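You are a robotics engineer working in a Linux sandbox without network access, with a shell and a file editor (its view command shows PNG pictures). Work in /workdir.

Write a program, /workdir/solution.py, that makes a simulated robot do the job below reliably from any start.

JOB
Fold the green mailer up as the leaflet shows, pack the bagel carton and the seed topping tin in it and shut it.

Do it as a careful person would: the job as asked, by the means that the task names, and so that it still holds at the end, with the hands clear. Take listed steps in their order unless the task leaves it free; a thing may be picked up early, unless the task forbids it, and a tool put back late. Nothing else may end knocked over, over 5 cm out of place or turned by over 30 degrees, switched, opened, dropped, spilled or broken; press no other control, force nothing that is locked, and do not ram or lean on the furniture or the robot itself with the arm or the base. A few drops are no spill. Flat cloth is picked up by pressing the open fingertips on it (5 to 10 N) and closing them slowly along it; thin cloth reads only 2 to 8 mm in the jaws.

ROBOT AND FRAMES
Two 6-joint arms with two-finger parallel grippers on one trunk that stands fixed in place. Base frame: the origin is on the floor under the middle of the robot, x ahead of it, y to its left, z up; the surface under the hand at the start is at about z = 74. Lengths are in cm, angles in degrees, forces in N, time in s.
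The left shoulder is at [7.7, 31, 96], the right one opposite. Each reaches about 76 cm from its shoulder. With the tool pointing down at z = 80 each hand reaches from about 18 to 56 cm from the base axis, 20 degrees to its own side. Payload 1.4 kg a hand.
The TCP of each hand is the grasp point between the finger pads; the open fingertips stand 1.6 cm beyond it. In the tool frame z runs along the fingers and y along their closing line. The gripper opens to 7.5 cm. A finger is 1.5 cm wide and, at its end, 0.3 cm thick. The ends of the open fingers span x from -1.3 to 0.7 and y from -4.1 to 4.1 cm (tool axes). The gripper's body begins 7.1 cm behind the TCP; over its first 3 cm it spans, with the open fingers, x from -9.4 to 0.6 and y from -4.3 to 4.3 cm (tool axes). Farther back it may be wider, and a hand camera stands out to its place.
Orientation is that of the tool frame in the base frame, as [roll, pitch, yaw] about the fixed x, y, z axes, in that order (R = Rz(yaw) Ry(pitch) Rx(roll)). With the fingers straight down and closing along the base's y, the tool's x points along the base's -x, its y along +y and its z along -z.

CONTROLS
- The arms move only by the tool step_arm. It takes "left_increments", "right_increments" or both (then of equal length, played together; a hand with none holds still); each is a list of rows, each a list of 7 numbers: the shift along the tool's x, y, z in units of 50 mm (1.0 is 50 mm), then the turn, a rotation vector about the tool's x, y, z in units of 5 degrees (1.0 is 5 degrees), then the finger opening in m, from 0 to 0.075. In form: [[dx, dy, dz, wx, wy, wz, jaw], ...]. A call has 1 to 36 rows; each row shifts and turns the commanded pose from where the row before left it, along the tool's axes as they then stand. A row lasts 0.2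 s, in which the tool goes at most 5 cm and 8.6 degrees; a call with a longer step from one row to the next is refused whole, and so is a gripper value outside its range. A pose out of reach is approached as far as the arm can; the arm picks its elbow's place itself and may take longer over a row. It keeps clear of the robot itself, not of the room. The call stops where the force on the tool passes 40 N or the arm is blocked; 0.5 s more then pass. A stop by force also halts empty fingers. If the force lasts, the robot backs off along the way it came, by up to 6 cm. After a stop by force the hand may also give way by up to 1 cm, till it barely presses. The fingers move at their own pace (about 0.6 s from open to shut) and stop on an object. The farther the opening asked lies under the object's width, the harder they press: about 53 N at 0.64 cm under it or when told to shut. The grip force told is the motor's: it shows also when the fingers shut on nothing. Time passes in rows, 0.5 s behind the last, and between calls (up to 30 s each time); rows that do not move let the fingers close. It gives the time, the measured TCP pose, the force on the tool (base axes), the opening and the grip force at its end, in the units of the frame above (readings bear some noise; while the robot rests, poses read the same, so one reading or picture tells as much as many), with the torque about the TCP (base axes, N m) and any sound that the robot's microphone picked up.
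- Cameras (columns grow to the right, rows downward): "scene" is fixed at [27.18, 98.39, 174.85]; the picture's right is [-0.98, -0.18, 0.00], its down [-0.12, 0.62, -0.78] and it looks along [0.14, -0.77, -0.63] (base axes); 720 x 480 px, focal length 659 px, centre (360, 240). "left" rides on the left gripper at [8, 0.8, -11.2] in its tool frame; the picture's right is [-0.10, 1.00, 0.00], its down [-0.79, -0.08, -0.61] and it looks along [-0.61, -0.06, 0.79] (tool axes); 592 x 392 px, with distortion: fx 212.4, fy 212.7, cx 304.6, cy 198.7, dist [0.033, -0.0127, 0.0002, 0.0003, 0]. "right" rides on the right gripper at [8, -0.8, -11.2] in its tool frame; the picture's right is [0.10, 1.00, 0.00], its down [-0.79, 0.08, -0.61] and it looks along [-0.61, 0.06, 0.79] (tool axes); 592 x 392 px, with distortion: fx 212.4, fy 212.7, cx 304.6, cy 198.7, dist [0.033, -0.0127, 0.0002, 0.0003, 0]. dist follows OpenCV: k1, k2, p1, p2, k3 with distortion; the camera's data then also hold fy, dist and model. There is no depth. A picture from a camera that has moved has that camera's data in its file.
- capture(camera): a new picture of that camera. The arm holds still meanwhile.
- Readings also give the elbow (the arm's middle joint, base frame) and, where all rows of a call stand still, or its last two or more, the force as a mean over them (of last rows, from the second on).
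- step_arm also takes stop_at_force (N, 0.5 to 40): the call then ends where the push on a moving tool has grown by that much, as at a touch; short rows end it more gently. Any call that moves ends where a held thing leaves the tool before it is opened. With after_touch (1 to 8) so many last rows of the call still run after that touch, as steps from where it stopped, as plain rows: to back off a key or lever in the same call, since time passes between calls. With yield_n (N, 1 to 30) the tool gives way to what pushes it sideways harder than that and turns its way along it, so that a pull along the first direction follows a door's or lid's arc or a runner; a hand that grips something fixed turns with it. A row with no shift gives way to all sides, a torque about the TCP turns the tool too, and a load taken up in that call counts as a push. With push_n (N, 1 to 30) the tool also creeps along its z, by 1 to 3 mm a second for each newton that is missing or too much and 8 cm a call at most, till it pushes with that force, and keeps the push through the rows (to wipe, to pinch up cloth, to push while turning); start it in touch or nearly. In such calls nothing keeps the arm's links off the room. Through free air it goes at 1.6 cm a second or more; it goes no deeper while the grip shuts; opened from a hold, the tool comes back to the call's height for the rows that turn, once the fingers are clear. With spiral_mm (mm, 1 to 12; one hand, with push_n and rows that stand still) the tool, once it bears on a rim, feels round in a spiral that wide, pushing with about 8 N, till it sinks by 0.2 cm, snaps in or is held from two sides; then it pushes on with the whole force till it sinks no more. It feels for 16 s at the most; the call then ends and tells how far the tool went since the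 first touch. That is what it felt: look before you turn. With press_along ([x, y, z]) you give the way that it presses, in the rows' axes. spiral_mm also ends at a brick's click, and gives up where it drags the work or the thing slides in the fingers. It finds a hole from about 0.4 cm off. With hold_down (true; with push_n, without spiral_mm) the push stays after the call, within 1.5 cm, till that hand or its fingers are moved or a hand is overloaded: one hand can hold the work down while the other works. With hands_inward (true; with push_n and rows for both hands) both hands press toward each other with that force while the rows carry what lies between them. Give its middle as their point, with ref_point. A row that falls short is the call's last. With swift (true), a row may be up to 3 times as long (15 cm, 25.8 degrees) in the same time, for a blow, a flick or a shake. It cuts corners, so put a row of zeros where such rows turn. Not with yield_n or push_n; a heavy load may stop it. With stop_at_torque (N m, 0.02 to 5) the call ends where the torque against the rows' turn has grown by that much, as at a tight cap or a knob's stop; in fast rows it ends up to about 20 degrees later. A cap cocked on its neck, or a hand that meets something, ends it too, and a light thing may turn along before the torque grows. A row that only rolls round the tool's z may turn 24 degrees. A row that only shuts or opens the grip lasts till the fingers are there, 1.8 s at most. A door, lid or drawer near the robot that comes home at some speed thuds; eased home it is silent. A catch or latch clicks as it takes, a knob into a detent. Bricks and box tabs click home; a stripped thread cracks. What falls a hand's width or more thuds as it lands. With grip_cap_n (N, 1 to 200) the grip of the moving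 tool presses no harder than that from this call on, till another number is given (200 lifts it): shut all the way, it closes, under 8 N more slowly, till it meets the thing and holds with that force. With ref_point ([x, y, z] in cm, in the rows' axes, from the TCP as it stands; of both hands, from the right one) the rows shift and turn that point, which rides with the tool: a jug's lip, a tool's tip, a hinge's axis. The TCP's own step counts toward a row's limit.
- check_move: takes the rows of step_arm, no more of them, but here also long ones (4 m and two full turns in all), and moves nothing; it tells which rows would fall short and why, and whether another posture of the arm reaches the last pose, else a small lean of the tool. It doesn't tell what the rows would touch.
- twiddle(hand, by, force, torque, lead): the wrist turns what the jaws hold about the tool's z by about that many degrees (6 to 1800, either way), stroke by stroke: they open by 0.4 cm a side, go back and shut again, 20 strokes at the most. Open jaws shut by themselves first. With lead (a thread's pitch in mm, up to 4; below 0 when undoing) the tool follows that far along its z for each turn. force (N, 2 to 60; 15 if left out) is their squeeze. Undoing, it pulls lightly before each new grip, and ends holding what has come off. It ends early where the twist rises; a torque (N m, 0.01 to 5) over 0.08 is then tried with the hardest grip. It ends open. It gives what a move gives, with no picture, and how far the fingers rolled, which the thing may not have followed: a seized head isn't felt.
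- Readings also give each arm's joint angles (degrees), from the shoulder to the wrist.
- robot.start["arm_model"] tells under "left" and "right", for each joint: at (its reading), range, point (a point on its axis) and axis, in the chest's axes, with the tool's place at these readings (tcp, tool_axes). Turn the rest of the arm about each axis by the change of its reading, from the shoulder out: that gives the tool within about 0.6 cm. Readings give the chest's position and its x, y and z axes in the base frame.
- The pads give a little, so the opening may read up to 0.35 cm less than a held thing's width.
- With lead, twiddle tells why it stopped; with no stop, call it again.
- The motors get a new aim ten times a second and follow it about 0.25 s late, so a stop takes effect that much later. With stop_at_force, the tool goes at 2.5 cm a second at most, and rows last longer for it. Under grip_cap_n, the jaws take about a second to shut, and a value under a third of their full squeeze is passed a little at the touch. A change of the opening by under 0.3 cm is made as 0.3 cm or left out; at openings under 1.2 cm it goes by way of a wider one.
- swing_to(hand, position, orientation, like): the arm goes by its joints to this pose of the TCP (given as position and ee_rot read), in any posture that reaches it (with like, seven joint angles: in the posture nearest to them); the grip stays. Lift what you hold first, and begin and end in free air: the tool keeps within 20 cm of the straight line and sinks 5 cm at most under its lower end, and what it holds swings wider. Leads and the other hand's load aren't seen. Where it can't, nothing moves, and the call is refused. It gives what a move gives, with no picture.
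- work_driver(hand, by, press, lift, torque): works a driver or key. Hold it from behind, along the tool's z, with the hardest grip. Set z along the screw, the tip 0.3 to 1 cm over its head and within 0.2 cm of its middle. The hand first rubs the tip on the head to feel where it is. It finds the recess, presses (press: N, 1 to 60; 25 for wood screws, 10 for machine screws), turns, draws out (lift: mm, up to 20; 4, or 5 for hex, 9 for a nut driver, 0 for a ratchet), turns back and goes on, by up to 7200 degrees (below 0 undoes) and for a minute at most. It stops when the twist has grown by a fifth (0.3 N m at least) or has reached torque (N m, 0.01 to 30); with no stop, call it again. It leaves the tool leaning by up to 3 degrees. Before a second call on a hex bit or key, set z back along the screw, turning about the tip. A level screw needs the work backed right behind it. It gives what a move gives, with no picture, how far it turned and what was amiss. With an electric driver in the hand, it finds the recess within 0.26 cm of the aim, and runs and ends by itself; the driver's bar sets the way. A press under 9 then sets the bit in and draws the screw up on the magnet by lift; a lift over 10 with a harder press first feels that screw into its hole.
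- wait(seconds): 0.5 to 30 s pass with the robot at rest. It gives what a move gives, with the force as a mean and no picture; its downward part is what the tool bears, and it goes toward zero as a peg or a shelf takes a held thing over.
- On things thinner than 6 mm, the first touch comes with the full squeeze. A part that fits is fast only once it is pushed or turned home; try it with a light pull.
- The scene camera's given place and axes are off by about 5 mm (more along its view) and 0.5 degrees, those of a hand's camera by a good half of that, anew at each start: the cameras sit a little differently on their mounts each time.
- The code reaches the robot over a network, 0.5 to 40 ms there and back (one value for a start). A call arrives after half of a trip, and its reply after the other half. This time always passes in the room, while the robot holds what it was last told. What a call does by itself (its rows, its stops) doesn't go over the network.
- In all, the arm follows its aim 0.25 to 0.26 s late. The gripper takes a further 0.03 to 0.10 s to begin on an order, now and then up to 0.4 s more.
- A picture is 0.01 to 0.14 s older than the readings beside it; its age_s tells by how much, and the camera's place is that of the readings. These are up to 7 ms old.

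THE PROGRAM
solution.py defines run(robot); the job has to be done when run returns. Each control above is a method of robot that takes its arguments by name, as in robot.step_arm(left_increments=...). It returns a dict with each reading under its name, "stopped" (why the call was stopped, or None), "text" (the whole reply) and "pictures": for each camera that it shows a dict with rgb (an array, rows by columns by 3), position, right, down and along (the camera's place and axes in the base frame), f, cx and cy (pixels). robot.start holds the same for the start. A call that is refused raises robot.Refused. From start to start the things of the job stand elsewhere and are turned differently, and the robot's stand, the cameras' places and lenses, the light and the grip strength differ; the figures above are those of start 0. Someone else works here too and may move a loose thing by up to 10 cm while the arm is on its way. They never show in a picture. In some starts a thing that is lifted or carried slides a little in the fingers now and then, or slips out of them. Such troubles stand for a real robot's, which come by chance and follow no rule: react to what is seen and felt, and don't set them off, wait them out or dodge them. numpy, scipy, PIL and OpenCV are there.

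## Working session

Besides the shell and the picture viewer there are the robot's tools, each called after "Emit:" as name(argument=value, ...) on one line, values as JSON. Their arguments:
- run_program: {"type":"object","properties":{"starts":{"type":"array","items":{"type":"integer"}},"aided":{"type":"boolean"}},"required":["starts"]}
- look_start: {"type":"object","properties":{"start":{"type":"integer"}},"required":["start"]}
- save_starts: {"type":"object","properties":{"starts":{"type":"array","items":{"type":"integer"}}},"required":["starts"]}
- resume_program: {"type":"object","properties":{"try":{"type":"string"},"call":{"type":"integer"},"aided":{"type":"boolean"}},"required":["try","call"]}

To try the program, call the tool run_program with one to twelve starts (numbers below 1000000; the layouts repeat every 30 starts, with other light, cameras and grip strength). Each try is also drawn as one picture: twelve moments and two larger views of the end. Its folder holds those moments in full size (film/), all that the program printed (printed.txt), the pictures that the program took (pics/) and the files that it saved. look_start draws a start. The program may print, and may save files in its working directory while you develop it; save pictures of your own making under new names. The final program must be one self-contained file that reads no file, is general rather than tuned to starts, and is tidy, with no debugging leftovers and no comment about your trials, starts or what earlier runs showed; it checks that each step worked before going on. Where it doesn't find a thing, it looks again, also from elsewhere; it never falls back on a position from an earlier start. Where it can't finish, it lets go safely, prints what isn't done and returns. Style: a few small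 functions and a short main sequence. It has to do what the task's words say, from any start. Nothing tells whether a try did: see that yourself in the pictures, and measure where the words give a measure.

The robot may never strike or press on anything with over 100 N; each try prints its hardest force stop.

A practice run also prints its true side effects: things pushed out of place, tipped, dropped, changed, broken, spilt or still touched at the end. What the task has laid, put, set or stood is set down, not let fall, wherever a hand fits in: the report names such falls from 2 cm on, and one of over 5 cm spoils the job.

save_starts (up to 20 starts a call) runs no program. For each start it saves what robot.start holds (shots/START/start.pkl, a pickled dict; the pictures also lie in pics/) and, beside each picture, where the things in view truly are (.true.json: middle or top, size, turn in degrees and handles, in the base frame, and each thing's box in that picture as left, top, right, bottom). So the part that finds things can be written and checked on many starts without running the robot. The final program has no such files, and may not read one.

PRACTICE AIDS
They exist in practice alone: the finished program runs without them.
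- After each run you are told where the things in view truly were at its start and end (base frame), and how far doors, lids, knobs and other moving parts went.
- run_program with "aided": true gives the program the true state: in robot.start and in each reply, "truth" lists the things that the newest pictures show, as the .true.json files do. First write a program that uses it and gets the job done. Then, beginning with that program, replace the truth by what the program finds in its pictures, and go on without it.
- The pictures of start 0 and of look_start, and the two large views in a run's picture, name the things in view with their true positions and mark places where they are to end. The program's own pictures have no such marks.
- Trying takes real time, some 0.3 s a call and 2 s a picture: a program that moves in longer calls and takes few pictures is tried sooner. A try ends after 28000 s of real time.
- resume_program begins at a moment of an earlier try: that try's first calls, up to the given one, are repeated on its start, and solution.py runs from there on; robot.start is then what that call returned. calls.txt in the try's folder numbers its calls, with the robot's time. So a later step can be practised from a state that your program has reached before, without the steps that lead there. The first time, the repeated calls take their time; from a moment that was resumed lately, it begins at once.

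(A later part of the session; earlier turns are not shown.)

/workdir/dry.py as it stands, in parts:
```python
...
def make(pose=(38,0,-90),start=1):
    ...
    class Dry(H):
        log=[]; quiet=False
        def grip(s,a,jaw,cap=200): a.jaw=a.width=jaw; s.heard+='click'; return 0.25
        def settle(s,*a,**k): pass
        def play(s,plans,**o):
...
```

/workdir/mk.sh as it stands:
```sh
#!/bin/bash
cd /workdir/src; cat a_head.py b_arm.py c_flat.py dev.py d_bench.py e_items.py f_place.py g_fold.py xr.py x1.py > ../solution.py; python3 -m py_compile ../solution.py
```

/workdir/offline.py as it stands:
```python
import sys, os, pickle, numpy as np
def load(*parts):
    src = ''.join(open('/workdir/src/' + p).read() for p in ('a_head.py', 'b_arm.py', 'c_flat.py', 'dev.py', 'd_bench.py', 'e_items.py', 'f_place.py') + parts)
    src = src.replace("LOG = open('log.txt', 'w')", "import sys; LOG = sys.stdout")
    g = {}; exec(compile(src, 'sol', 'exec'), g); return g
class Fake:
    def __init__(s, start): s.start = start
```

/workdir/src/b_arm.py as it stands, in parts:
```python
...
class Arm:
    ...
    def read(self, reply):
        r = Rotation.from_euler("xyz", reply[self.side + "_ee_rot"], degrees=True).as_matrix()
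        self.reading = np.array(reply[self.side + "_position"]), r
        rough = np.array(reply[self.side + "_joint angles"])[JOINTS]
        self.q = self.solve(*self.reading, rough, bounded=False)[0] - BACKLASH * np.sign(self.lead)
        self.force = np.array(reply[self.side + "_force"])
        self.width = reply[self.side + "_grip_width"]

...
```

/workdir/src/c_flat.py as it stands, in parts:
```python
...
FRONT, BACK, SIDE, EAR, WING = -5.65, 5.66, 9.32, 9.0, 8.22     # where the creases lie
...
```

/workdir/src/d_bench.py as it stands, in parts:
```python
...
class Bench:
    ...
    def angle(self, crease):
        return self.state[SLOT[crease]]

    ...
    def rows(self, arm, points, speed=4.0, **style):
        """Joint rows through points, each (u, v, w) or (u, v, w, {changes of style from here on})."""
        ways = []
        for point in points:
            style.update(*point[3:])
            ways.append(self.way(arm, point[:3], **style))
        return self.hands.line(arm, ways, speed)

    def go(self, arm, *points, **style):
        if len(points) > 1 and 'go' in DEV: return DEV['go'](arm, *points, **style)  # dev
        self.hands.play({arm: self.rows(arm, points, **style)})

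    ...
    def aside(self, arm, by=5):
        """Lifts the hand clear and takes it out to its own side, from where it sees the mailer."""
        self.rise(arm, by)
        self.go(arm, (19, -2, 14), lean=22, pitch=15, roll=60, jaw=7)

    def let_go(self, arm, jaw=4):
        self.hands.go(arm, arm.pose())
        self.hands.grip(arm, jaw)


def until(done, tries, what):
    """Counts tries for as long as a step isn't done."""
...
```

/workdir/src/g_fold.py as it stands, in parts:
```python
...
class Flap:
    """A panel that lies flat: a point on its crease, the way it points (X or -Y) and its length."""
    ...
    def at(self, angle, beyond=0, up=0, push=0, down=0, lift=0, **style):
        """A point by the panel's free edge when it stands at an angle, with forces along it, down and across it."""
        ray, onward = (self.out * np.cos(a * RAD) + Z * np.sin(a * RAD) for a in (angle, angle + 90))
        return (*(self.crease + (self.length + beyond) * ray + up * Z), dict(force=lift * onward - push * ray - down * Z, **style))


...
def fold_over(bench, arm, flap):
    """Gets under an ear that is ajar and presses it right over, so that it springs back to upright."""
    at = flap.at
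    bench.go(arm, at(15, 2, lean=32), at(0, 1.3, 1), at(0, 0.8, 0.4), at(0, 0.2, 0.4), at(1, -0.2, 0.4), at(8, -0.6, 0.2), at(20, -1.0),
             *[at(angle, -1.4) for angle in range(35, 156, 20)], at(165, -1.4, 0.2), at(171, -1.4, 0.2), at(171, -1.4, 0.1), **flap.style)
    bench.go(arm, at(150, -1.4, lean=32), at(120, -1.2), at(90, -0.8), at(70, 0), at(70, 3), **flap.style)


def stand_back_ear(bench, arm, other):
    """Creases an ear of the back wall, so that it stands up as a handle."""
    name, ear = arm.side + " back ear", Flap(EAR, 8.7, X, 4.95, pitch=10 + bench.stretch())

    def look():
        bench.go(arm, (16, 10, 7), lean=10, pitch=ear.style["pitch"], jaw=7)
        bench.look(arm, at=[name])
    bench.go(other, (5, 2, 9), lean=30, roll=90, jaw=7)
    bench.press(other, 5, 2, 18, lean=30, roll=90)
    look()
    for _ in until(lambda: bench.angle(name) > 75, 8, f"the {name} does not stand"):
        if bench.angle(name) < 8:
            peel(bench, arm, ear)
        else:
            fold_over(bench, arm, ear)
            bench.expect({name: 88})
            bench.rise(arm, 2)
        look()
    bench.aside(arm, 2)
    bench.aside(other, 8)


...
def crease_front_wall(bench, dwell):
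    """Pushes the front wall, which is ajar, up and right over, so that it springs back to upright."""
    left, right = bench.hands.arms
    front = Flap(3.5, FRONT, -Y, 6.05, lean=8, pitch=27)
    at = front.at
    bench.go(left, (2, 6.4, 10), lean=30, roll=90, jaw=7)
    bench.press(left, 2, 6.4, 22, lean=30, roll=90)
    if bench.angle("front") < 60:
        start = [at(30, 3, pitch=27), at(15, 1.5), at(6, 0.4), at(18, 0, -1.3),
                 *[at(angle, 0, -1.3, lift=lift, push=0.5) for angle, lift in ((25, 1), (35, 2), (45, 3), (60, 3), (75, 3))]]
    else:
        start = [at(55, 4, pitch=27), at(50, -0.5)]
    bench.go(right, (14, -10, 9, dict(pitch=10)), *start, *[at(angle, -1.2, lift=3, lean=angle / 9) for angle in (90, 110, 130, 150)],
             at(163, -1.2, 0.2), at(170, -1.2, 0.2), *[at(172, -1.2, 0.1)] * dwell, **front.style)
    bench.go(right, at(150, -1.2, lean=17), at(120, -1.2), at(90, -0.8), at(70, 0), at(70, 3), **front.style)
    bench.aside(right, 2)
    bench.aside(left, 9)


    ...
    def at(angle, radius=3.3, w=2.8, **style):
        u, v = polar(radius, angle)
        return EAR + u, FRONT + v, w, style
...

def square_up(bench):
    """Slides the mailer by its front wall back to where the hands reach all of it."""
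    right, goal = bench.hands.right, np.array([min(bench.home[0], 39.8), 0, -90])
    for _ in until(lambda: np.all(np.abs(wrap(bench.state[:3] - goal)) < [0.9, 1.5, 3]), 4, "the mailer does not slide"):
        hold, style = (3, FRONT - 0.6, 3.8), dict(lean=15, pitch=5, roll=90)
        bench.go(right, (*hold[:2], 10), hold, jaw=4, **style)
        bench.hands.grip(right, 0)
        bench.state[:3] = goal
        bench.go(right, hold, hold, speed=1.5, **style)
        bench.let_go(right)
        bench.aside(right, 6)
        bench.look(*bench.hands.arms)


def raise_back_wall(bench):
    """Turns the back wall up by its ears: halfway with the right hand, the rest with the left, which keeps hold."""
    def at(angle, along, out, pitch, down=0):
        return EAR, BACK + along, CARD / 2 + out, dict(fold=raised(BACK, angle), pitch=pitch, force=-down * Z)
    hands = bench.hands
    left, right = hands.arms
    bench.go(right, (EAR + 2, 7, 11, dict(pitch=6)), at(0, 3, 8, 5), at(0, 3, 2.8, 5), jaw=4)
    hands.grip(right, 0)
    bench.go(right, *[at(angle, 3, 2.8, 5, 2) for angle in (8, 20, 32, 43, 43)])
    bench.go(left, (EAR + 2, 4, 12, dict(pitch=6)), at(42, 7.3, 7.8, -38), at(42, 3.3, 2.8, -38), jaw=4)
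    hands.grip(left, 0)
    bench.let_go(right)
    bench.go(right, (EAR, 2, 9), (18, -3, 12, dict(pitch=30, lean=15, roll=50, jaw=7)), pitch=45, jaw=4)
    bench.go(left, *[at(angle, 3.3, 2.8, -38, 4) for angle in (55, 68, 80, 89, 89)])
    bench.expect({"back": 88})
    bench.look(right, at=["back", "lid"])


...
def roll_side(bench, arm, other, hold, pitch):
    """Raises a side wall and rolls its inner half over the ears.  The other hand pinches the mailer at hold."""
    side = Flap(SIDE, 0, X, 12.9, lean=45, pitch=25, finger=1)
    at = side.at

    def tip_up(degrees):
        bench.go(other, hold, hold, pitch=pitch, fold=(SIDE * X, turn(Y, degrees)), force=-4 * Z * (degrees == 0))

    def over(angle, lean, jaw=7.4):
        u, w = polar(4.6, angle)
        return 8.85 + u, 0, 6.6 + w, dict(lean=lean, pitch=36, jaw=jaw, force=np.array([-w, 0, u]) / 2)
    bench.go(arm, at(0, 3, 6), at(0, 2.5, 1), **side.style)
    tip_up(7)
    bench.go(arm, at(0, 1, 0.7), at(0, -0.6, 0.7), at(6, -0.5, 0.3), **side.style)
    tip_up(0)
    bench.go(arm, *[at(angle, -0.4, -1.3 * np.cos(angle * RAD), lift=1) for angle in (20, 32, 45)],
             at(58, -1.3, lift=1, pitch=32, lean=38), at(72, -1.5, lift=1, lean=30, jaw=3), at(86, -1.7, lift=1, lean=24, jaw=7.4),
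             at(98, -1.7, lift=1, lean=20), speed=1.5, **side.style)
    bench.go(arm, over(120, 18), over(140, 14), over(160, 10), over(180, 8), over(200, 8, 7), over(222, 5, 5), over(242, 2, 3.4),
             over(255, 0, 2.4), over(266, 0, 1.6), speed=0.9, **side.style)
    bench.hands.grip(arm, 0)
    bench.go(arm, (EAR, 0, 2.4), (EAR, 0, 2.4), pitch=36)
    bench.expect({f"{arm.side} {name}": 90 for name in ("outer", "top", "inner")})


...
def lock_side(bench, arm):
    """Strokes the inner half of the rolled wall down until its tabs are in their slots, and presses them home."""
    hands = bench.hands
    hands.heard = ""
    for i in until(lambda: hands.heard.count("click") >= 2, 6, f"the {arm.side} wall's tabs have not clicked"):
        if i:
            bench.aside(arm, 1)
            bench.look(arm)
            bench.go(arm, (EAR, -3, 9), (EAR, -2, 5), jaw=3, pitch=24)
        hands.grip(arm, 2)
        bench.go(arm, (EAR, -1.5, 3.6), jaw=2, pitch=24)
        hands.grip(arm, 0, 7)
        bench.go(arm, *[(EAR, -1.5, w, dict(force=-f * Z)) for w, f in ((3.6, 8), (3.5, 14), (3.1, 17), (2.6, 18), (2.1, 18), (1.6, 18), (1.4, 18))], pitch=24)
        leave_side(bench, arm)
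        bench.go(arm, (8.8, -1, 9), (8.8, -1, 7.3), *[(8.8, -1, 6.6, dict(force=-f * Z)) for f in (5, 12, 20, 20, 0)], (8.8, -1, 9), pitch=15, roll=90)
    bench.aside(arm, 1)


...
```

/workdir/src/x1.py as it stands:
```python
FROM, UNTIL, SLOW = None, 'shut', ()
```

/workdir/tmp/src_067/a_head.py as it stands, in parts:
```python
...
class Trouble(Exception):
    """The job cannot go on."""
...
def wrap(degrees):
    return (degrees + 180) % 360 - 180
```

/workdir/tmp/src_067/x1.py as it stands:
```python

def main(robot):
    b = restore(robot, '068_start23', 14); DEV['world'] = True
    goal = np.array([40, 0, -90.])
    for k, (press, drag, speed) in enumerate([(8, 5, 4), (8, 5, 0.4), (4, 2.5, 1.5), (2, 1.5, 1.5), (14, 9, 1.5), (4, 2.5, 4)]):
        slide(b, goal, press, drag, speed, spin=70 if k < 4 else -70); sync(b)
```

Emit:
run_program(starts=[20,25], aided=true)

```text
start 20: the program ran to its end; ended at 282 s after 205 calls; force stops 0; side effects: post box right front ear is still touched; post box left back ear is still touched; picture: runs/072_start20/film.png
truly, at the start (base frame, cm): green mailer middle [46.4, -5.0, 74.1], turned -85.0 degrees; bagel carton middle [51.9, 32.2, 75.1], turned -96.0 degrees; green mailer inside top [46.8, -4.9, 74.3], turned -85.0 degrees; seed topping tin middle [65.1, -36.6, 74.8], turned -48.0 degrees; green mailer right inner wall middle [48.2, -24.3, 74.1], turned to 0.0 degrees (shut 90.0, open 0.0); green mailer right wall top middle [47.9, -20.9, 74.1], turned to 0.0 degrees (shut 90.0, open 0.0); green mailer right front ear middle [38.8, -17.2, 74.1], turned to -0.0 degrees (shut 90.0, open 0.0); green mailer left inner wall middle [44.5, 14.3, 74.1], turned to 0.0 degrees (shut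 90.0, open 0.0)
truly, at the end (base frame, cm): green mailer middle [39.8, -0.4, 74.1], turned -94.0 degrees; bagel carton middle [52.1, 37.0, 75.1], turned 1.0 degrees; green mailer inside top [40.2, -0.5, 74.3], turned -94.0 degrees; seed topping tin middle [65.1, -36.6, 74.8], turned -48.0 degrees; green mailer left back ear middle [43.6, 8.2, 77.2], turned to 91.6 degrees (shut 90.0, open 0.0); green mailer right front ear middle [35.3, -9.1, 77.6], turned to 90.1 degrees (shut 90.0, open 0.0); green mailer left front ear middle [36.7, 8.8, 77.6], turned to 90.0 degrees (shut 90.0, open 0.0); green mailer left outer wall middle [40.7, 12.0, 74.2], turned to 0.4 degrees (shut 90.0, open 0.0); green mailer right back ear middle [42.3, -10.3, 77.2], turned to 74.5 degrees (shut 90.0, open 0.0); green mailer right outer wall middle [38.8, -12.9, 74.2], turned to 0.0 degrees (shut 90.0, open 0.0); green mailer left wall top middle [41.0, 15.5, 74.2], turned to 0.1 degrees (shut 90.0, open 0.0); green mailer left lid wing middle [46.3, 9.6, 86.0], turned to 0.2 degrees (shut 90.0, open 0.0); green mailer right lid wing middle [44.7, -11.4, 86.0], turned to 0.1 degrees (shut 90.0, open 0.0); green mailer back wall middle [45.4, -0.9, 77.3], turned to 89.7 degrees (shut 90.0, open 0.0); green mailer right wall top middle [38.6, -16.4, 74.3], turned to 18.5 degrees (shut 90.0, open 0.0); green mailer front wall middle [33.6, 0.0, 77.2], turned to 78.8 degrees (shut 90.0, open 0.0)
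truly, parts that move: green mailer right inner wall turns from 90 (shut) to 0 (open) degrees: 0 at the start, -1.3 to 4.2 on the way, -1.3 at the end; green mailer right wall top turns from 90 (shut) to 0 (open) degrees: 0 at the start, 0 to 18.5 on the way, 18.5 at the end; green mailer right front ear turns from 90 (shut) to 0 (open) degrees: -0 at the start, -29.7 to 172 on the way, 90.1 at the end; green mailer left inner wall turns from 90 (shut) to 0 (open) degrees: 0 at the start, 0 to 0 on the way, -0 at the end; green mailer right outer wall turns from 90 (shut) to 0 (open) degrees: -0 at the start, -0 to 9 on the way, 0 at the end; green mailer left wall top turns from 90 (shut) to 0 (open) degrees: 0 at the start, 0 to 0.1 on the way, 0.1 at the end; green mailer left front ear turns from 90 (shut) to 0 (open) degrees: -0 at the start, -29.7 to 172 on the way, 90 at the end; green mailer left outer wall turns from 90 (shut) to 0 (open) degrees: -0 at the start, -0 to 6 on the way, 0.4 at the end

start 25: the program ran to its end; ended at 195 s after 141 calls; force stops 0; side effects: post box is still touched; post box back is still touched; picture: runs/072_start25/film.png
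truly, at the start (base frame, cm): green mailer middle [44.5, -23.5, 74.1], turned -14.0 degrees; bagel carton middle [33.4, 28.3, 75.1], turned -153.0 degrees; green mailer inside top [44.6, -23.1, 74.3], turned -14.0 degrees; seed topping tin middle [35.7, -54.3, 74.8], turned -74.0 degrees; green mailer left front ear middle [31.2, -29.1, 74.1], turned to -0.0 degrees (shut 90.0, open 0.0); green mailer front wall middle [42.3, -32.0, 74.1], turned to 0.0 degrees (shut 90.0, open 0.0); green mailer left outer wall middle [32.3, -20.4, 74.1], turned to -0.0 degrees (shut 90.0, open 0.0); green mailer left wall top middle [29.0, -19.6, 74.1], turned to 0.0 degrees (shut 90.0, open 0.0); green mailer right front ear middle [53.5, -34.7, 74.1], turned to -0.0 degrees (shut 90.0, open 0.0); green mailer left inner wall middle [25.6, -18.7, 74.1], turned to 0.0 degrees (shut 90.0, open 0.0); green mailer right outer wall middle [56.6, -26.5, 74.1], turned to -0.0 degrees (shut 90.0, open 0.0); green mailer left back ear middle [35.4, -12.3, 74.1], turned to 0.0 degrees (shut 90.0, open 0.0); green mailer back wall middle [46.6, -14.9, 74.1], turned to -0.0 degrees (shut 90.0, open 0.0); green mailer right wall top middle [60.0, -27.4, 74.1], turned to 0.0 degrees (shut 90.0, open 0.0); green mailer right inner wall middle [63.3, -28.2, 74.1], turned to 0.0 degrees (shut 90.0, open 0.0); green mailer right back ear middle [57.7, -17.9, 74.1], turned to 0.0 degrees (shut 90.0, open 0.0)
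truly, at the end (base frame, cm): green mailer middle [36.5, 1.9, 74.1], turned -85.0 degrees; bagel carton middle [33.0, 38.0, 75.1], turned -180.0 degrees; green mailer inside top [36.9, 2.0, 74.3], turned -85.0 degrees; seed topping tin middle [35.7, -54.3, 74.8], turned -74.0 degrees; green mailer back wall middle [45.3, 2.8, 74.1], turned to -0.0 degrees (shut 90.0, open 0.0); green mailer left back ear middle [44.3, 11.8, 76.7], turned to 87.7 degrees (shut 90.0, open 0.0); green mailer front wall middle [28.1, 1.2, 75.5], turned to 26.0 degrees (shut 90.0, open 0.0); green mailer right front ear middle [29.3, -10.3, 75.5], turned to 0.4 degrees (shut 90.0, open 0.0); green mailer lid middle [53.9, 3.5, 74.4], turned to 2.4 degrees (shut 90.0, open 0.0); green mailer left outer wall middle [35.4, 14.4, 74.2], turned to 0.4 degrees (shut 90.0, open 0.0); green mailer right back ear middle [46.0, -6.3, 76.7], turned to 89.1 degrees (shut 90.0, open 0.0); green mailer left lid wing middle [53.0, 14.0, 74.4], turned to 0.1 degrees (shut 90.0, open 0.0); green mailer left wall top middle [35.1, 17.9, 74.2], turned to 0.0 degrees (shut 90.0, open 0.0); green mailer right outer wall middle [37.7, -10.5, 74.2], turned to 0.2 degrees (shut 90.0, open 0.0); green mailer left front ear middle [27.2, 12.6, 75.5], turned to 0.4 degrees (shut 90.0, open 0.0); green mailer right lid wing middle [54.9, -6.9, 74.4], turned to 0.1 degrees (shut 90.0, open 0.0)
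truly, parts that move: green mailer left front ear turns from 90 (shut) to 0 (open) degrees: -0 at the start, -0 to 0.5 on the way, 0.4 at the end; green mailer front wall turns from 90 (shut) to 0 (open) degrees: 0 at the start, 0 to 26 on the way, 26 at the end; green mailer left outer wall turns from 90 (shut) to 0 (open) degrees: -0 at the start, -0 to 2.2 on the way, 0.4 at the end; green mailer left wall top turns from 90 (shut) to 0 (open) degrees: 0 at the start, 0 to 0 on the way, 0 at the end; green mailer right front ear turns from 90 (shut) to 0 (open) degrees: -0 at the start, -0 to 0.4 on the way, 0.4 at the end; green mailer left inner wall turns from 90 (shut) to 0 (open) degrees: 0 at the start, 0 to 0 on the way, 0 at the end; green mailer right outer wall turns from 90 (shut) to 0 (open) degrees: -0 at the start, -0 to 0.4 on the way, 0.2 at the end; green mailer left back ear turns from 90 (shut) to 0 (open) degrees: 0 at the start, 0 to 171.1 on the way, 87.7 at the end
```

```bash
cd /workdir && sed -n '/^STAGE square/,$p' runs/072_start20/log.txt | cut -c1-260; echo; grep -A3 edge runs/072_start25/log.txt | head -1; grep SEE runs/072_start25/log.txt | head -9 | cut -c1-70; sed -n '/^STAGE front/,$p' runs/072_start25/log.txt | cut -c1-300
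```

```text
STAGE square 158
159  R(2.9 -6.3 4.1) e(-0.1 -0.0 0.3) F(0 -1 4) j4.0   
160  R(2.9 -6.1 4.1) e(-0.1 0.1 0.3) F(0 -0 4) j0.2 M(44.4 0.2 -89) fw=84  
161  R(2.9 -5.3 4.2) e(-0.1 1.0 0.4) F(-2 4 0) j0.2 M(40.9 -0.3 -91) fw=83  
162  R(3.0 -5.2 4.2) e(0.1 0.1 0.0) F(-3 2 -1) j0.2   
163  R(3.0 -5.2 4.2) e(0.1 0.1 0.0) F(-1 2 -0) j4.0 fw=77  
164  R(3.1 -5.1 10.0) e(0.2 0.1 -0.2) F(0 -1 -3) j4.0   
165  R(19.1 -1.7 13.8) e(0.1 0.3 -0.2) F(-2 5 1) j7.0   
  SEE (40.8 -0.2 -91.1) err (-0.12 0.06 -0.15) 605 rfe=95/90 
169  R(2.9 -6.3 3.8) e(-0.2 -0.1 0.0) F(2 -2 3) j4.0   
170  R(2.8 -6.2 3.9) e(-0.2 0.1 0.1) F(2 -0 3) j0.2 M(40.8 -0.4 -93) fw=85 lbe=87  
171  R(2.9 -6.1 4.0) e(-0.1 0.1 0.1) F(-3 3 -1) j0.2 M(39.9 -0.3 -92)  
172  R(2.9 -6.1 4.0) e(0.0 0.0 0.0) F(-1 2 -1) j0.2   
173  R(2.9 -6.3 3.9) e(-0.0 -0.1 -0.0) F(-2 2 -2) j4.0 fw=77  
174  R(3.0 -6.2 9.6) e(0.1 0.0 -0.3) F(-4 4 -2) j4.0   
175  R(19.3 -1.9 13.9) e(0.3 0.1 -0.1) F(-3 -2 -2) j7.0   
  SEE (39.8 -0.2 -91.7) err (-0.13 0.07 0.34) 595  
STAGE back 178
179  R(8.8 8.9 3.3) e(-0.2 0.3 0.4) F(-0 1 4) j4.0   
180  R(8.9 9.0 3.3) e(-0.1 0.3 0.4) F(-2 6 4) j0.2 M(39.9 -0.1 -92) rbe=89  
181  R(8.8 5.9 4.6) e(-0.2 -0.1 0.3) F(-2 1 4) j0.2 M(40.0 -0.1 -92) bw=42 fw=76  
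182  L(-8.9 6.3 4.8) e(0.1 0.0 0.3) F(1 2 3) j4.0 lbe=87  
183  L(-9.0 6.2 4.6) e(0.0 -0.0 0.2) F(-1 -2 3) j0.2 lbe=90  
184  R(8.9 6.0 4.7) e(0.0 0.1 0.1) F(-2 1 -1) j0.2   
185  R(8.9 5.9 4.6) e(0.0 0.1 0.1) F(-1 2 -2) j4.0 rbe=74  
186  R(18.1 -3.0 11.9) e(0.1 0.1 -0.1) F(-2 1 0) j7.0   
187  L(-8.9 2.6 3.5) e(0.1 -0.3 0.0) F(-2 -2 9) j0.2 bw=90 fw=76  
  SEE (39.9 -0.0 -91.9) err (-0.13 0.09 0.09) 413 back=88/90 lid=1/0 
STAGE right 189
190  R(24.9 0.0 1.0) e(0.2 0.1 -0.0) F(1 -2 4) j0.0 lbe=91  
191  L(-9.3 2.9 3.6) e(0.1 0.1 0.1) F(1 3 0) j0.2 M(40.6 0.0 -90 tilt6) lbe=88 low=6  
192  R(21.7 -0.2 1.4) e(0.1 -0.2 -0.2) F(1 2 -4) j0.0   
193  L(-8.9 2.9 3.5) e(0.1 0.0 0.1) F(-4 -1 6) j0.2 M(40.6 0.0 -90) lbe=89 riw=4 row=9 rwt=5  
194  R(10.8 0.1 10.0) e(-0.5 0.1 0.2) F(2 -3 -1) j7.4 M(40.6 -0.1 -90) rbe=75 rfe=90  
195  R(10.8 -0.4 1.5) e(1.5 -0.4 -0.6) F(-4 2 -2) j1.6 rfe=68 rwt=18  
196  R(9.9 0.3 1.8) e(0.6 0.3 -0.2) F(-2 1 -2) j0.2 M(40.7 -0.8 -89) fw=73 lbe=86 rfe=87  
197  R(9.3 -0.4 1.9) e(0.3 -0.4 -0.5) F(1 0 -3) j0.2 M(40.3 -0.6 -91 tilt1) fw=75 lbe=89 rfe=89  
198  R(9.3 -0.4 1.9) e(0.3 -0.4 -0.5) F(1 1 -3) j2.0 M(40.3 -0.6 -91)  
199  R(9.0 -1.3 3.5) e(-0.0 0.2 -0.1) F(-0 -2 0) j2.0   
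200  R(9.1 -1.6 3.5) e(0.1 -0.1 -0.1) F(2 -0 0) j0.3 M(40.2 -0.4 -92) fw=76 lbe=90 rbe=74 rfe=90  
201  R(9.2 -1.9 0.6) e(0.2 -0.4 -0.8) F(-1 1 16) j0.3 M(39.8 -0.5 -94) fw=92 lbe=91 rfe=91  
202  R(9.2 -1.5 0.8) e(-0.0 0.4 0.2) F(4 -5 4) j0.3   
203  R(9.2 -1.5 0.8) e(-0.0 0.4 0.2) F(2 -3 3) j2.6 M(39.9 -0.5 -94) fw=77 rfe=90  
204  R(9.3 -2.9 8.8) e(0.3 0.1 -0.2) F(-1 2 -3) j2.6   
205  R(9.1 -1.8 5.5) e(0.3 -0.8 -3.5) F(0 0 4) j0.0 M(39.8 -0.4 -94) fw=79 lbe=92 rwt=18  ['right hand out of reach, approached as far as the arm can: row 18 (row 18: the arm would meet the other arm; short by 1.8 cm and 3.0 degrees)']
TROUBLE an arm was stopped

edge 17.5 leaflet 68.0
  SEE (44.5 -23.6 -14.1) err (-0.01 -0.15 -0.15)   
  SEE (44.5 -23.6 -14.1) err (0.00 -0.15 -0.12)   
  SEE (40.7 -15.1 -22.0) err (0.08 -0.13 -0.02)   
  SEE (37.5 -5.3 -22.3) err (-0.00 -0.10 -0.34)   
  SEE (35.2 -1.5 -81.6) err (0.03 -0.13 -0.61)   
  SEE (36.3 0.4 -90.9) err (-0.01 -0.13 0.15)   
  SEE (36.2 0.4 -90.8) err (-0.07 -0.11 0.19)   
  SEE (36.2 0.3 -90.8) err (0.04 -0.17 0.23) 256 lbe=-1/0 
  SEE (36.2 0.3 -90.8) err (0.04 -0.21 0.19) 247 lbe=6/8 
STAGE front 124
125  L(-5.6 -7.9 0.4) e(-0.6 -0.0 0.1) F(2 2 17) j2.4   
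126  R(8.9 8.2 2.4) e(-0.1 0.0 0.2) F(-1 3 2) j4.5   
127  R(8.9 8.0 1.9) e(-0.1 -0.2 -0.3) F(1 -4 1) j0.3 M(36.6 2.0 -85) rbe=90  
128  R(8.9 5.1 8.2) e(-0.1 -0.6 -0.2) F(0 -2 0) j0.3 M(36.1 2.0 -85 tilt27) bw=4 low=2  
129  L(-5.2 -13.1 5.8) e(-0.2 -0.1 -0.2) F(1 4 -2) j2.4 M(36.0 2.0 -85 tilt27)  
130  R(8.9 8.1 2.3) e(-0.1 -0.1 0.1) F(3 -12 2) j0.3 M(36.9 1.9 -84) bw=6  
131  R(8.9 8.1 2.4) e(-0.1 -0.1 0.2) F(1 -0 -0) j4.0 M(36.5 1.9 -85) bw=2 rbe=89  
132  R(8.8 8.0 8.1) e(-0.0 -0.1 -0.3) F(-1 -1 -5) j4.0   
133  R(19.0 -2.1 13.9) e(0.0 -0.1 -0.1) F(-2 6 0) j7.0   
134  L(-5.3 -13.1 8.8) e(-0.0 0.0 0.0) F(0 0 -3) j2.4   
135  L(-19.0 -2.1 14.1) e(0.0 -0.1 0.1) F(2 3 -1) j7.0   
136   scene fw=26
  SEE (36.5 1.8 -84.7) err (0.02 -0.05 0.27) 626 front=26/26 
139  L(-2.1 6.4 10.3) e(-0.1 -0.0 0.3) F(-5 -9 -0) j7.0 bw=2  
140  L(-2.7 6.2 0.1) e(-0.7 -0.2 -0.2) F(2 2 20) j7.0 l=2  
141  R(5.2 -13.2 5.1) e(1.7 -12.4 4.3) F(3 -0 3) j0.0   ["right hand out of reach, approached as far as the arm can: row 9 (row 9: the arm would meet the robot's body; short by 2.3 cm and 3.0 degrees)"]
TROUBLE an arm was stopped
```

```bash
cd /workdir && python3 - <<'E'
p='src/g_fold.py'; s=open(p).read()
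s=s.replace("(8.8, -1, 9), pitch=15, roll=90)","(8.8, -1, 9), lean=14, pitch=12, roll=90)")
s=s.replace('''    hands.grip(left, 0)
    bench.let_go(right)
''','''    hands.grip(left, 0)
    bench.state[:3] = 39, 0, -90
    hands.play({right: bench.rows(right, [at(43, 3, 2.8, 5, 2)] * 2, 1.5), left: bench.rows(left, [at(42, 3.3, 2.8, -38, 2)] * 2, 1.5)})
    bench.let_go(right)
''')
old=s[s.index('def square_up'):s.index('def raise_back_wall')]
new='''def square_up(bench):
    """Slides the mailer by its front wall back to where the hands reach all of it."""
    right, goal = bench.hands.right, np.array([min(bench.home[0], 39.5), 0, -90])
    hold, style = (3, FRONT - 0.6, 3.8), dict(lean=15, pitch=5, roll=90)
    for _ in until(lambda: np.all(np.abs(wrap(bench.state[:3] - goal)) < [1.3, 3, 5]), 4, "the mailer does not slide"):
        bench.go(right, (*hold[:2], 10), hold, jaw=4, **style)
        bench.hands.grip(right, 0)
        bench.state[:3] = goal
        bench.go(right, hold, speed=1.5, **style)
        bench.hands.settle(right)
        bench.let_go(right)
        bench.aside(right, 6)
        bench.look(*bench.hands.arms)


'''
s=s.replace(old,new)
s=s.replace('''    front = Flap(3.5, FRONT, -Y, 6.05, lean=8, pitch=27)''','''    pitch = np.interp(bench.state[0], [35, 39], [13, 27])
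    front = Flap(3.5, FRONT, -Y, 6.05, lean=8, pitch=pitch)''')
s=s.replace("at(30, 3, pitch=27), at(15, 1.5), at(6, 0.4)","at(30, 2, pitch=pitch), at(15, 1.0), at(6, 0.4)").replace("at(55, 4, pitch=27)","at(55, 4, pitch=pitch)")
s=s.replace("at(150, -1.2, lean=17), at(120","at(150, -1.2, lean=17), at(120")
s=s.replace("*[at(angle, -1.2, lift=3, lean=angle / 9) for angle","*[at(angle, -1.2, lift=3, lean=angle / 9, pitch=27) for angle")
s=s.replace("at(150, -1.2, lean=17), at(120, -1.2), at(90, -0.8), at(70, 0)","at(150, -1.2, lean=17, pitch=27), at(120, -1.2), at(90, -0.8, pitch=pitch), at(70, 0)")
open(p,'w').write(s)
E
echo "FROM, UNTIL, SLOW = ('072_start20', 189, 'right'), 'right', ('right',)" > src/x1.py; ./mk.sh;  python3 dry.py none 35,0,-90 36.5,2,-85 38.5,0,-90 2>&1 | cut -c1-150 | grep -E "POSE|front|back|right|left"; cat t_body.py | head -30
```

```text
POSE 35,0,-90
  front  guard 3.9 phys 1.4 low 3.9 lim 34 trunk 2.7 lid -11.2 wr -3.2
  back   guard 6.5 phys 8.9 low 2.4 lim 27 trunk 7.0 lid -12.0 wr -3.2
  right  guard 3.8 phys 3.5 low 2.2 lim 29 trunk 4.1 lid 0.9 wr 2.9
  left   guard 4.2 phys 6.7 low 2.4 lim 29 trunk 4.1 lid 0.9 wr 2.8
POSE 36.5,2,-85
  front  guard 3.9 phys 1.5 low 3.9 lim 28 trunk 2.6 lid -11.2 wr -3.2
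  back   guard 6.5 phys 9.0 low 2.4 lim 25 trunk 7.0 lid -12.0 wr -3.2
  right  guard 3.8 phys 3.5 low 2.2 lim 29 trunk 4.1 lid 0.9 wr 2.9
  left   guard 4.2 phys 6.7 low 2.4 lim 29 trunk 4.1 lid 0.9 wr 2.8
POSE 38.5,0,-90
  front  guard 3.9 phys 1.5 low 3.9 lim 29 trunk 2.3 lid -11.2 wr -3.1
  back   guard 6.5 phys 9.0 low 2.4 lim 21 trunk 7.0 lid -12.0 wr -3.2
  right  guard 3.8 phys 3.5 low 2.2 lim 29 trunk 4.1 lid 0.9 wr 2.9
  left   guard 4.2 phys 6.7 low 2.4 lim 29 trunk 4.1 lid 0.9 wr 2.8
from dry import *
import re
g,h,b=make('e_moves.py'); L,R=h.arms
np.set_printoptions(precision=1,suppress=True)
D=pickle.load(open('runs/015_start1/checks.pkl','rb')); n=0; ok=[]
for ql,w,qs,t in D:
    m=re.search(r'\(row (\d+): ([^;]*);',t)
    k=int(m[1])-1 if m else len(qs)
    for q in qs[:k:4]:
        c,r=spheres(R,q); i=(c[:,0]-r).argmin(); ok.append((c[i,0]-r[i],*c[i],NAMES[i],q))
    if m and 'body' in m[2]:
        c,r=spheres(R,qs[k]); i=(c[:,0]-r).argmin(); n+=1
        if n<14: print(k,NAMES[i],c[i],'x-r %.1f'%(c[i,0]-r[i]),qs[k].round())
ok.sort(key=lambda x:x[0])
for o in ok[:60:8]: print('ok',np.array(o[:4]),o[4],o[5].round())
w=b.way(R,(3,-13.5,1.5),lean=10,pitch=40,roll=90,jaw=4,finger=1); q,_=R.joints_for(w[0]+[-.6,-4,0],w[1],np.array([30,30,90,40,90,0.])); c,r=spheres(R,q); print(q,c[5:9],r[5:9])
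```

Emit:
resume_program(try="072_start20", call=189, aided=true)

```text
start 20: the program ran to its end; ended at 438 s after 190 calls; force stops 0; side effects: post box left back ear is still touched; picture: runs/073_start20/film.png
truly, at the start (base frame, cm): green mailer middle [46.4, -5.0, 74.1], turned -85.0 degrees; bagel carton middle [51.9, 32.2, 75.1], turned -96.0 degrees; green mailer inside top [46.8, -4.9, 74.3], turned -85.0 degrees; seed topping tin middle [65.1, -36.6, 74.8], turned -48.0 degrees; green mailer right inner wall middle [48.2, -24.3, 74.1], turned to 0.0 degrees (shut 90.0, open 0.0); green mailer right wall top middle [47.9, -20.9, 74.1], turned to 0.0 degrees (shut 90.0, open 0.0); green mailer right front ear middle [38.8, -17.2, 74.1], turned to -0.0 degrees (shut 90.0, open 0.0); green mailer left inner wall middle [44.5, 14.3, 74.1], turned to 0.0 degrees (shut 90.0, open 0.0)
truly, at the end (base frame, cm): green mailer middle [38.4, 1.4, 74.1], turned -107.0 degrees; bagel carton middle [52.1, 37.0, 75.1], turned 1.0 degrees; green mailer inside top [38.8, 1.3, 74.3], turned -107.0 degrees; seed topping tin middle [65.1, -36.6, 74.8], turned -48.0 degrees; green mailer left back ear middle [44.0, 8.4, 77.2], turned to 104.6 degrees (shut 90.0, open 0.0); green mailer left front ear middle [36.9, 11.3, 77.9], turned to 90.0 degrees (shut 90.0, open 0.0); green mailer left outer wall middle [42.2, 13.3, 74.2], turned to 0.0 degrees (shut 90.0, open 0.0); green mailer right lid wing middle [40.7, -10.3, 86.0], turned to 0.1 degrees (shut 90.0, open 0.0); green mailer right front ear middle [30.2, -7.5, 77.5], turned to 39.5 degrees (shut 90.0, open 0.0); green mailer right back ear middle [38.6, -9.0, 77.2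], turned to 70.2 degrees (shut 90.0, open 0.0); green mailer left lid wing middle [47.0, 9.8, 86.0], turned to 0.2 degrees (shut 90.0, open 0.0); green mailer back wall middle [43.8, -0.3, 77.3], turned to 89.9 degrees (shut 90.0, open 0.0); green mailer left wall top middle [43.2, 16.7, 74.2], turned to 0.1 degrees (shut 90.0, open 0.0); green mailer right outer wall middle [34.7, -10.5, 74.2], turned to 0.0 degrees (shut 90.0, open 0.0); green mailer front wall middle [32.0, 3.4, 77.1], turned to 69.2 degrees (shut 90.0, open 0.0); green mailer lid middle [43.8, -0.3, 85.9], turned to 0.0 degrees (shut 90.0, open 0.0)
truly, parts that move: green mailer right inner wall turns from 90 (shut) to 0 (open) degrees: 0 at the start, -1.2 to 14 on the way, -1.2 at the end; green mailer right wall top turns from 90 (shut) to 0 (open) degrees: 0 at the start, 0 to 42.5 on the way, 18 at the end; green mailer right front ear turns from 90 (shut) to 0 (open) degrees: -0 at the start, -29.7 to 172 on the way, 39.5 at the end; green mailer left inner wall turns from 90 (shut) to 0 (open) degrees: 0 at the start, 0 to 0 on the way, -0 at the end; green mailer right outer wall turns from 90 (shut) to 0 (open) degrees: -0 at the start, -0.1 to 12.1 on the way, 0 at the end; green mailer left wall top turns from 90 (shut) to 0 (open) degrees: 0 at the start, 0 to 0.1 on the way, 0.1 at the end; green mailer left front ear turns from 90 (shut) to 0 (open) degrees: -0 at the start, -29.7 to 172 on the way, 90 at the end; green mailer left outer wall turns from 90 (shut) to 0 (open) degrees: -0 at the start, -0 to 6.3 on the way, 0 at the end
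```

```bash
cd /workdir && head -24 runs/073_start20/log.txt | cut -c1-150; tail -3 runs/073_start20/log.txt | cut -c1-200; for d in $(ls -d runs/05[0-9]*); do grep -l "row=" $d/log.txt; done | head -20
```

```text
STAGE right 189
190  R(25.3 0.2 6.0) e(0.1 0.3 0.0) F(-1 -3 1) j0.0   
191  R(24.9 0.2 1.0) e(0.2 0.2 -0.0) F(2 -2 5) j0.0 lbe=91  
192  L(-9.3 3.0 3.6) e(0.2 0.1 0.1) F(2 2 0) j0.2 M(40.6 -0.1 -91 tilt6) lbe=88 low=6  
193  L(-9.3 3.0 3.6) e(0.1 0.1 0.1) F(2 2 0) j0.2   
194  R(23.3 0.1 0.7) e(0.1 0.1 0.0) F(1 0 2) j0.0   
195  R(21.6 0.0 0.6) e(-0.0 0.0 -0.1) F(2 4 -3) j0.0   
196  R(21.6 -0.2 1.3) e(-0.0 -0.2 -0.2) F(-0 4 -5) j0.0   
197  L(-8.9 2.8 3.6) e(0.1 -0.1 0.1) F(-3 -2 8) j0.2 M(40.5 0.0 -90) lbe=89 riw=4 row=9 rwt=5  
198  L(-8.9 2.9 3.5) e(0.1 -0.0 0.0) F(-2 -2 7) j0.2 M(40.6 0.0 -91)  
199  R(21.1 -0.1 2.8) e(0.1 -0.1 -0.2) F(1 0 -6) j0.0 M(40.6 0.0 -90) riw=8 row=11 rwt=9  
200  R(19.9 -0.2 5.1) e(0.0 -0.2 -0.4) F(2 4 -7) j0.0 M(40.6 0.0 -91) rfe=90 riw=14 row=12 rwt=21  
201  R(18.4 -0.2 7.5) e(0.2 -0.2 -0.4) F(2 -3 -4) j0.0 M(40.6 -0.1 -91 tilt1) lbe=90 rwt=42  
202  R(15.2 0.1 10.2) e(-0.3 0.2 0.3) F(1 3 -5) j0.0 M(40.6 0.0 -91) lbe=89 rbe=75 rwt=18  
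203  R(13.7 0.1 10.4) e(-0.4 0.1 0.3) F(0 1 -3) j3.0   
204  R(13.0 0.2 9.9) e(-0.4 0.2 0.3) F(2 -5 1) j7.4   
205  R(10.7 0.0 9.8) e(-0.5 0.0 -0.0) F(4 -5 -0) j7.4   
206  R(9.3 -0.3 9.3) e(-0.8 -0.3 -0.2) F(1 1 3) j7.4 fw=76  
207  R(8.5 -0.5 8.2) e(-0.4 -0.5 -0.5) F(4 -4 1) j7.4 rwt=18  
208  R(8.3 -0.6 6.9) e(0.2 -0.6 -0.7) F(6 -4 2) j7.4 fw=76  
209  R(8.5 -0.8 5.2) e(0.6 -0.8 -0.9) F(5 -4 2) j7.4   
210  R(9.2 -1.1 3.6) e(1.2 -1.1 -1.0) F(0 -0 2) j7.0   
211  R(9.7 -1.0 2.2) e(1.7 -1.0 -1.1) F(4 -3 3) j5.0   
378  R(8.9 -0.8 6.5) e(0.1 0.2 -0.1) F(2 -3 -1) j0.0 rfe=39  
379  R(8.8 -0.9 9.0) e(0.0 0.1 0.0) F(1 1 -3) j0.0 rfe=40  
TROUBLE the right wall's tabs have not clicked
runs/051_start1/log.txt
runs/054_start1/log.txt
runs/055_start1/log.txt
runs/056_start1/log.txt
runs/057_start1/log.txt
runs/058_start1/log.txt
```

```bash
cd /workdir && grep -n -o -E "^[0-9]+ .*[rl]be=[0-9]+" runs/072_start20/log.txt | sed -E 's/^[0-9]+:([0-9]+) .*( [rl]be=[0-9]+).*( [rl]be=[0-9]+)$/\1\2\3/; s/^[0-9]+:([0-9]+) .*( [rl]be=[0-9]+)$/\1\2/' | tr '\n' ';'; echo; sed -n '/^STAGE front/,/^STAGE rfe/p' runs/072_start20/log.txt | cut -c1-150 | head -14; grep -E "rbe=|row=" runs/054_start1/log.txt | cut -c1-150 | head -14
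```

```text
65 lbe=7;70 lbe=13;74 lbe=171;75 lbe=88;90 rbe=9;94 rbe=148;95 rbe=74;106 rbe=89;107 rbe=90;108 lbe=88;110 rbe=75;119 rbe=74;170 lbe=87;180 rbe=89;182 lbe=87;183 lbe=90;185 rbe=74;190 lbe=91;191 lbe=88;193 lbe=89;194 rbe=75;196 lbe=86;197 lbe=89;200 lbe=90 rbe=74;201 lbe=91;205 lbe=92;
STAGE front 103
104  L(-5.1 -8.1 0.3) e(-0.1 -0.3 0.0) F(0 1 18) j2.4   
105  R(9.1 8.5 2.5) e(0.1 0.3 0.4) F(2 -4 2) j4.5   
106  R(9.0 8.4 2.5) e(0.0 0.3 0.3) F(-2 -1 2) j0.3 rbe=89  
107  R(9.1 5.2 8.4) e(0.1 -0.4 -0.0) F(4 -10 -0) j0.3 M(43.0 0.2 -87 tilt25) bw=6 fw=24 low=2 rbe=90  
108  L(-4.9 -13.1 5.9) e(0.1 -0.1 -0.1) F(4 4 -0) j2.4 M(43.0 0.2 -87 tilt24) lbe=88  
109  R(9.0 8.2 2.9) e(-0.0 -0.0 0.7) F(3 -10 1) j0.3 M(43.7 0.3 -87) bw=5  
110  R(8.9 8.2 2.9) e(-0.1 0.1 0.7) F(1 -3 1) j4.0 rbe=75  
111  R(9.0 8.3 8.6) e(0.1 0.1 -0.3) F(2 -7 -3) j4.0   
112  R(19.1 -1.8 13.7) e(0.1 0.2 -0.3) F(-1 3 -2) j7.0   
113  L(-5.0 -13.3 8.9) e(-0.0 -0.1 -0.1) F(-1 -1 -3) j2.4   
114  L(-19.1 -2.1 13.8) e(-0.1 -0.1 -0.2) F(0 -5 -2) j7.0   
  SEE (43.7 0.4 -86.6) err (-0.02 0.06 0.36) 657 front=24/24 
118  L(-2.0 6.3 10.2) e(-0.0 -0.1 0.2) F(-0 -1 0) j7.0   
130  L(-9.1 3.0 3.6) e(-0.1 0.1 0.1) F(-4 -4 9) j0.2 M(40.0 -2.4 -91) riw=4 row=10 rwt=5  
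131  R(7.8 4.9 6.6) e(-1.3 4.9 4.9) F(-4 1 11) j1.2 M(41.7 -2.6 -83) lbe=81 rbe=90 rfe=91 riw=2 row=90 rwt=90  
135  R(6.8 1.1 3.5) e(-2.2 1.1 1.1) F(-3 -0 3) j2.0 fw=86 rfe=89 row=89  
141  R(7.9 0.6 2.9) e(-1.1 0.6 0.5) F(-0 -0 2) j0.0 rbe=89 riw=62 rwt=91  
151  R(8.2 0.6 2.9) e(-0.9 0.6 0.5) F(-2 2 4) j0.0 riw=67 row=88 rwt=84  
152  R(8.3 0.6 2.0) e(-0.7 0.6 0.1) F(-1 4 18) j0.0 fw=82 riw=71 row=89 rwt=82  
```

```bash
cd /workdir && grep -E "^(7[3-5]|9[0-5]) " runs/072_start20/log.txt | cut -c1-150; for r in 070_start1 071_start1 071_start20 072_start25; do grep -E "[rl]be=1[0-9][0-9]( |$)" runs/$r/log.txt | grep -v SEE | cut -c1-120; done; grep -E "^(1[01][0-9]|9[0-9]) " runs/072_start20/calls.txt | head -3
```

```text
74  L(-6.0 8.9 0.9) e(-0.5 0.2 0.3) F(-3 -5 4) j0.0 M(43.0 -0.4 -91) lbe=171  
75  L(-11.6 8.5 7.1) e(0.1 -0.2 -0.3) F(0 -2 -3) j0.0 lbe=88  
90  R(11.8 8.8 3.4) e(0.3 0.1 -0.3) F(-3 7 -2) j7.0 rbe=9  
91  R(16.2 9.9 6.6) e(0.2 -0.1 -0.4) F(-1 3 -3) j7.0   
94  R(6.3 9.9 1.1) e(0.8 1.2 0.5) F(4 -7 3) j0.0 M(43.6 0.3 -86) rbe=148  
95  R(11.8 8.6 7.2) e(0.0 -0.1 -0.3) F(-2 -1 -3) j0.0 rbe=74  
92  L(-5.8 8.9 0.8) e(-0.3 0.2 0.2) F(-3 -5 3) j0.0 lbe=172  
117  R(5.9 8.9 1.1) e(0.4 0.2 0.5) F(2 -5 2) j0.0 rbe=165  
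76  L(-6.1 9.5 1.0) e(-0.6 0.8 0.4) F(-3 -4 2) j0.0 M(39.5 0.9 -92) lbe=161  
101  R(5.7 8.9 1.0) e(0.2 0.2 0.4) F(3 -4 2) j0.0 rbe=168  
74  L(-6.1 9.0 1.0) e(-0.6 0.3 0.4) F(-3 -5 2) j0.0 lbe=169  
100  R(5.9 8.9 1.0) e(0.4 0.2 0.4) F(2 -6 3) j0.0 rbe=167  
89  L(-6.1 8.8 0.8) e(-0.6 0.1 0.2) F(-3 -6 2) j0.0 lbe=171  
115  R(5.8 8.8 0.9) e(0.3 0.1 0.2) F(3 -5 3) j0.0 rbe=172  
90 121.2 s step_arm
91 122.1 s step_arm
92 122.1 s capture
```

```bash
cd /workdir && python3 - <<'E'
p='src/g_fold.py'; s=open(p).read()
s=s.replace("bench.look(arm, at=[name])","bench.look(arm, other, at=[name])")
s=s.replace("bench.angle(name) > 75, 8,","bench.angle(name) > 81, 8,").replace("if bench.angle(name) < 8:","if bench.angle(name) < 11:")
s=s.replace("at(171, -1.4, 0.2), at(171, -1.4, 0.1), **flap.style)","at(171, -1.4, 0.2, down=2), at(171, -1.4, 0.1, down=5), **flap.style)")
s=s.replace("""    bench.hands.grip(arm, 0)
    bench.go(arm, (EAR, 0, 2.4), (EAR, 0, 2.4), pitch=36)""","""    if bench.hands.grip(arm, 0) < 0.6:
        raise Trouble(f"the {arm.side} wall has not rolled over")
    bench.go(arm, (EAR, 0, 2.4), (EAR, 0, 2.4), pitch=36)""")
open(p,'w').write(s)
s=open('dry.py').read()
s=s.replace("return 0.25","return 0.9"); open('dry.py','w').write(s)
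E
echo "FROM, UNTIL, SLOW = None, 'shut', ()" > src/x1.py; ./mk.sh
```

```text
(no output)
```

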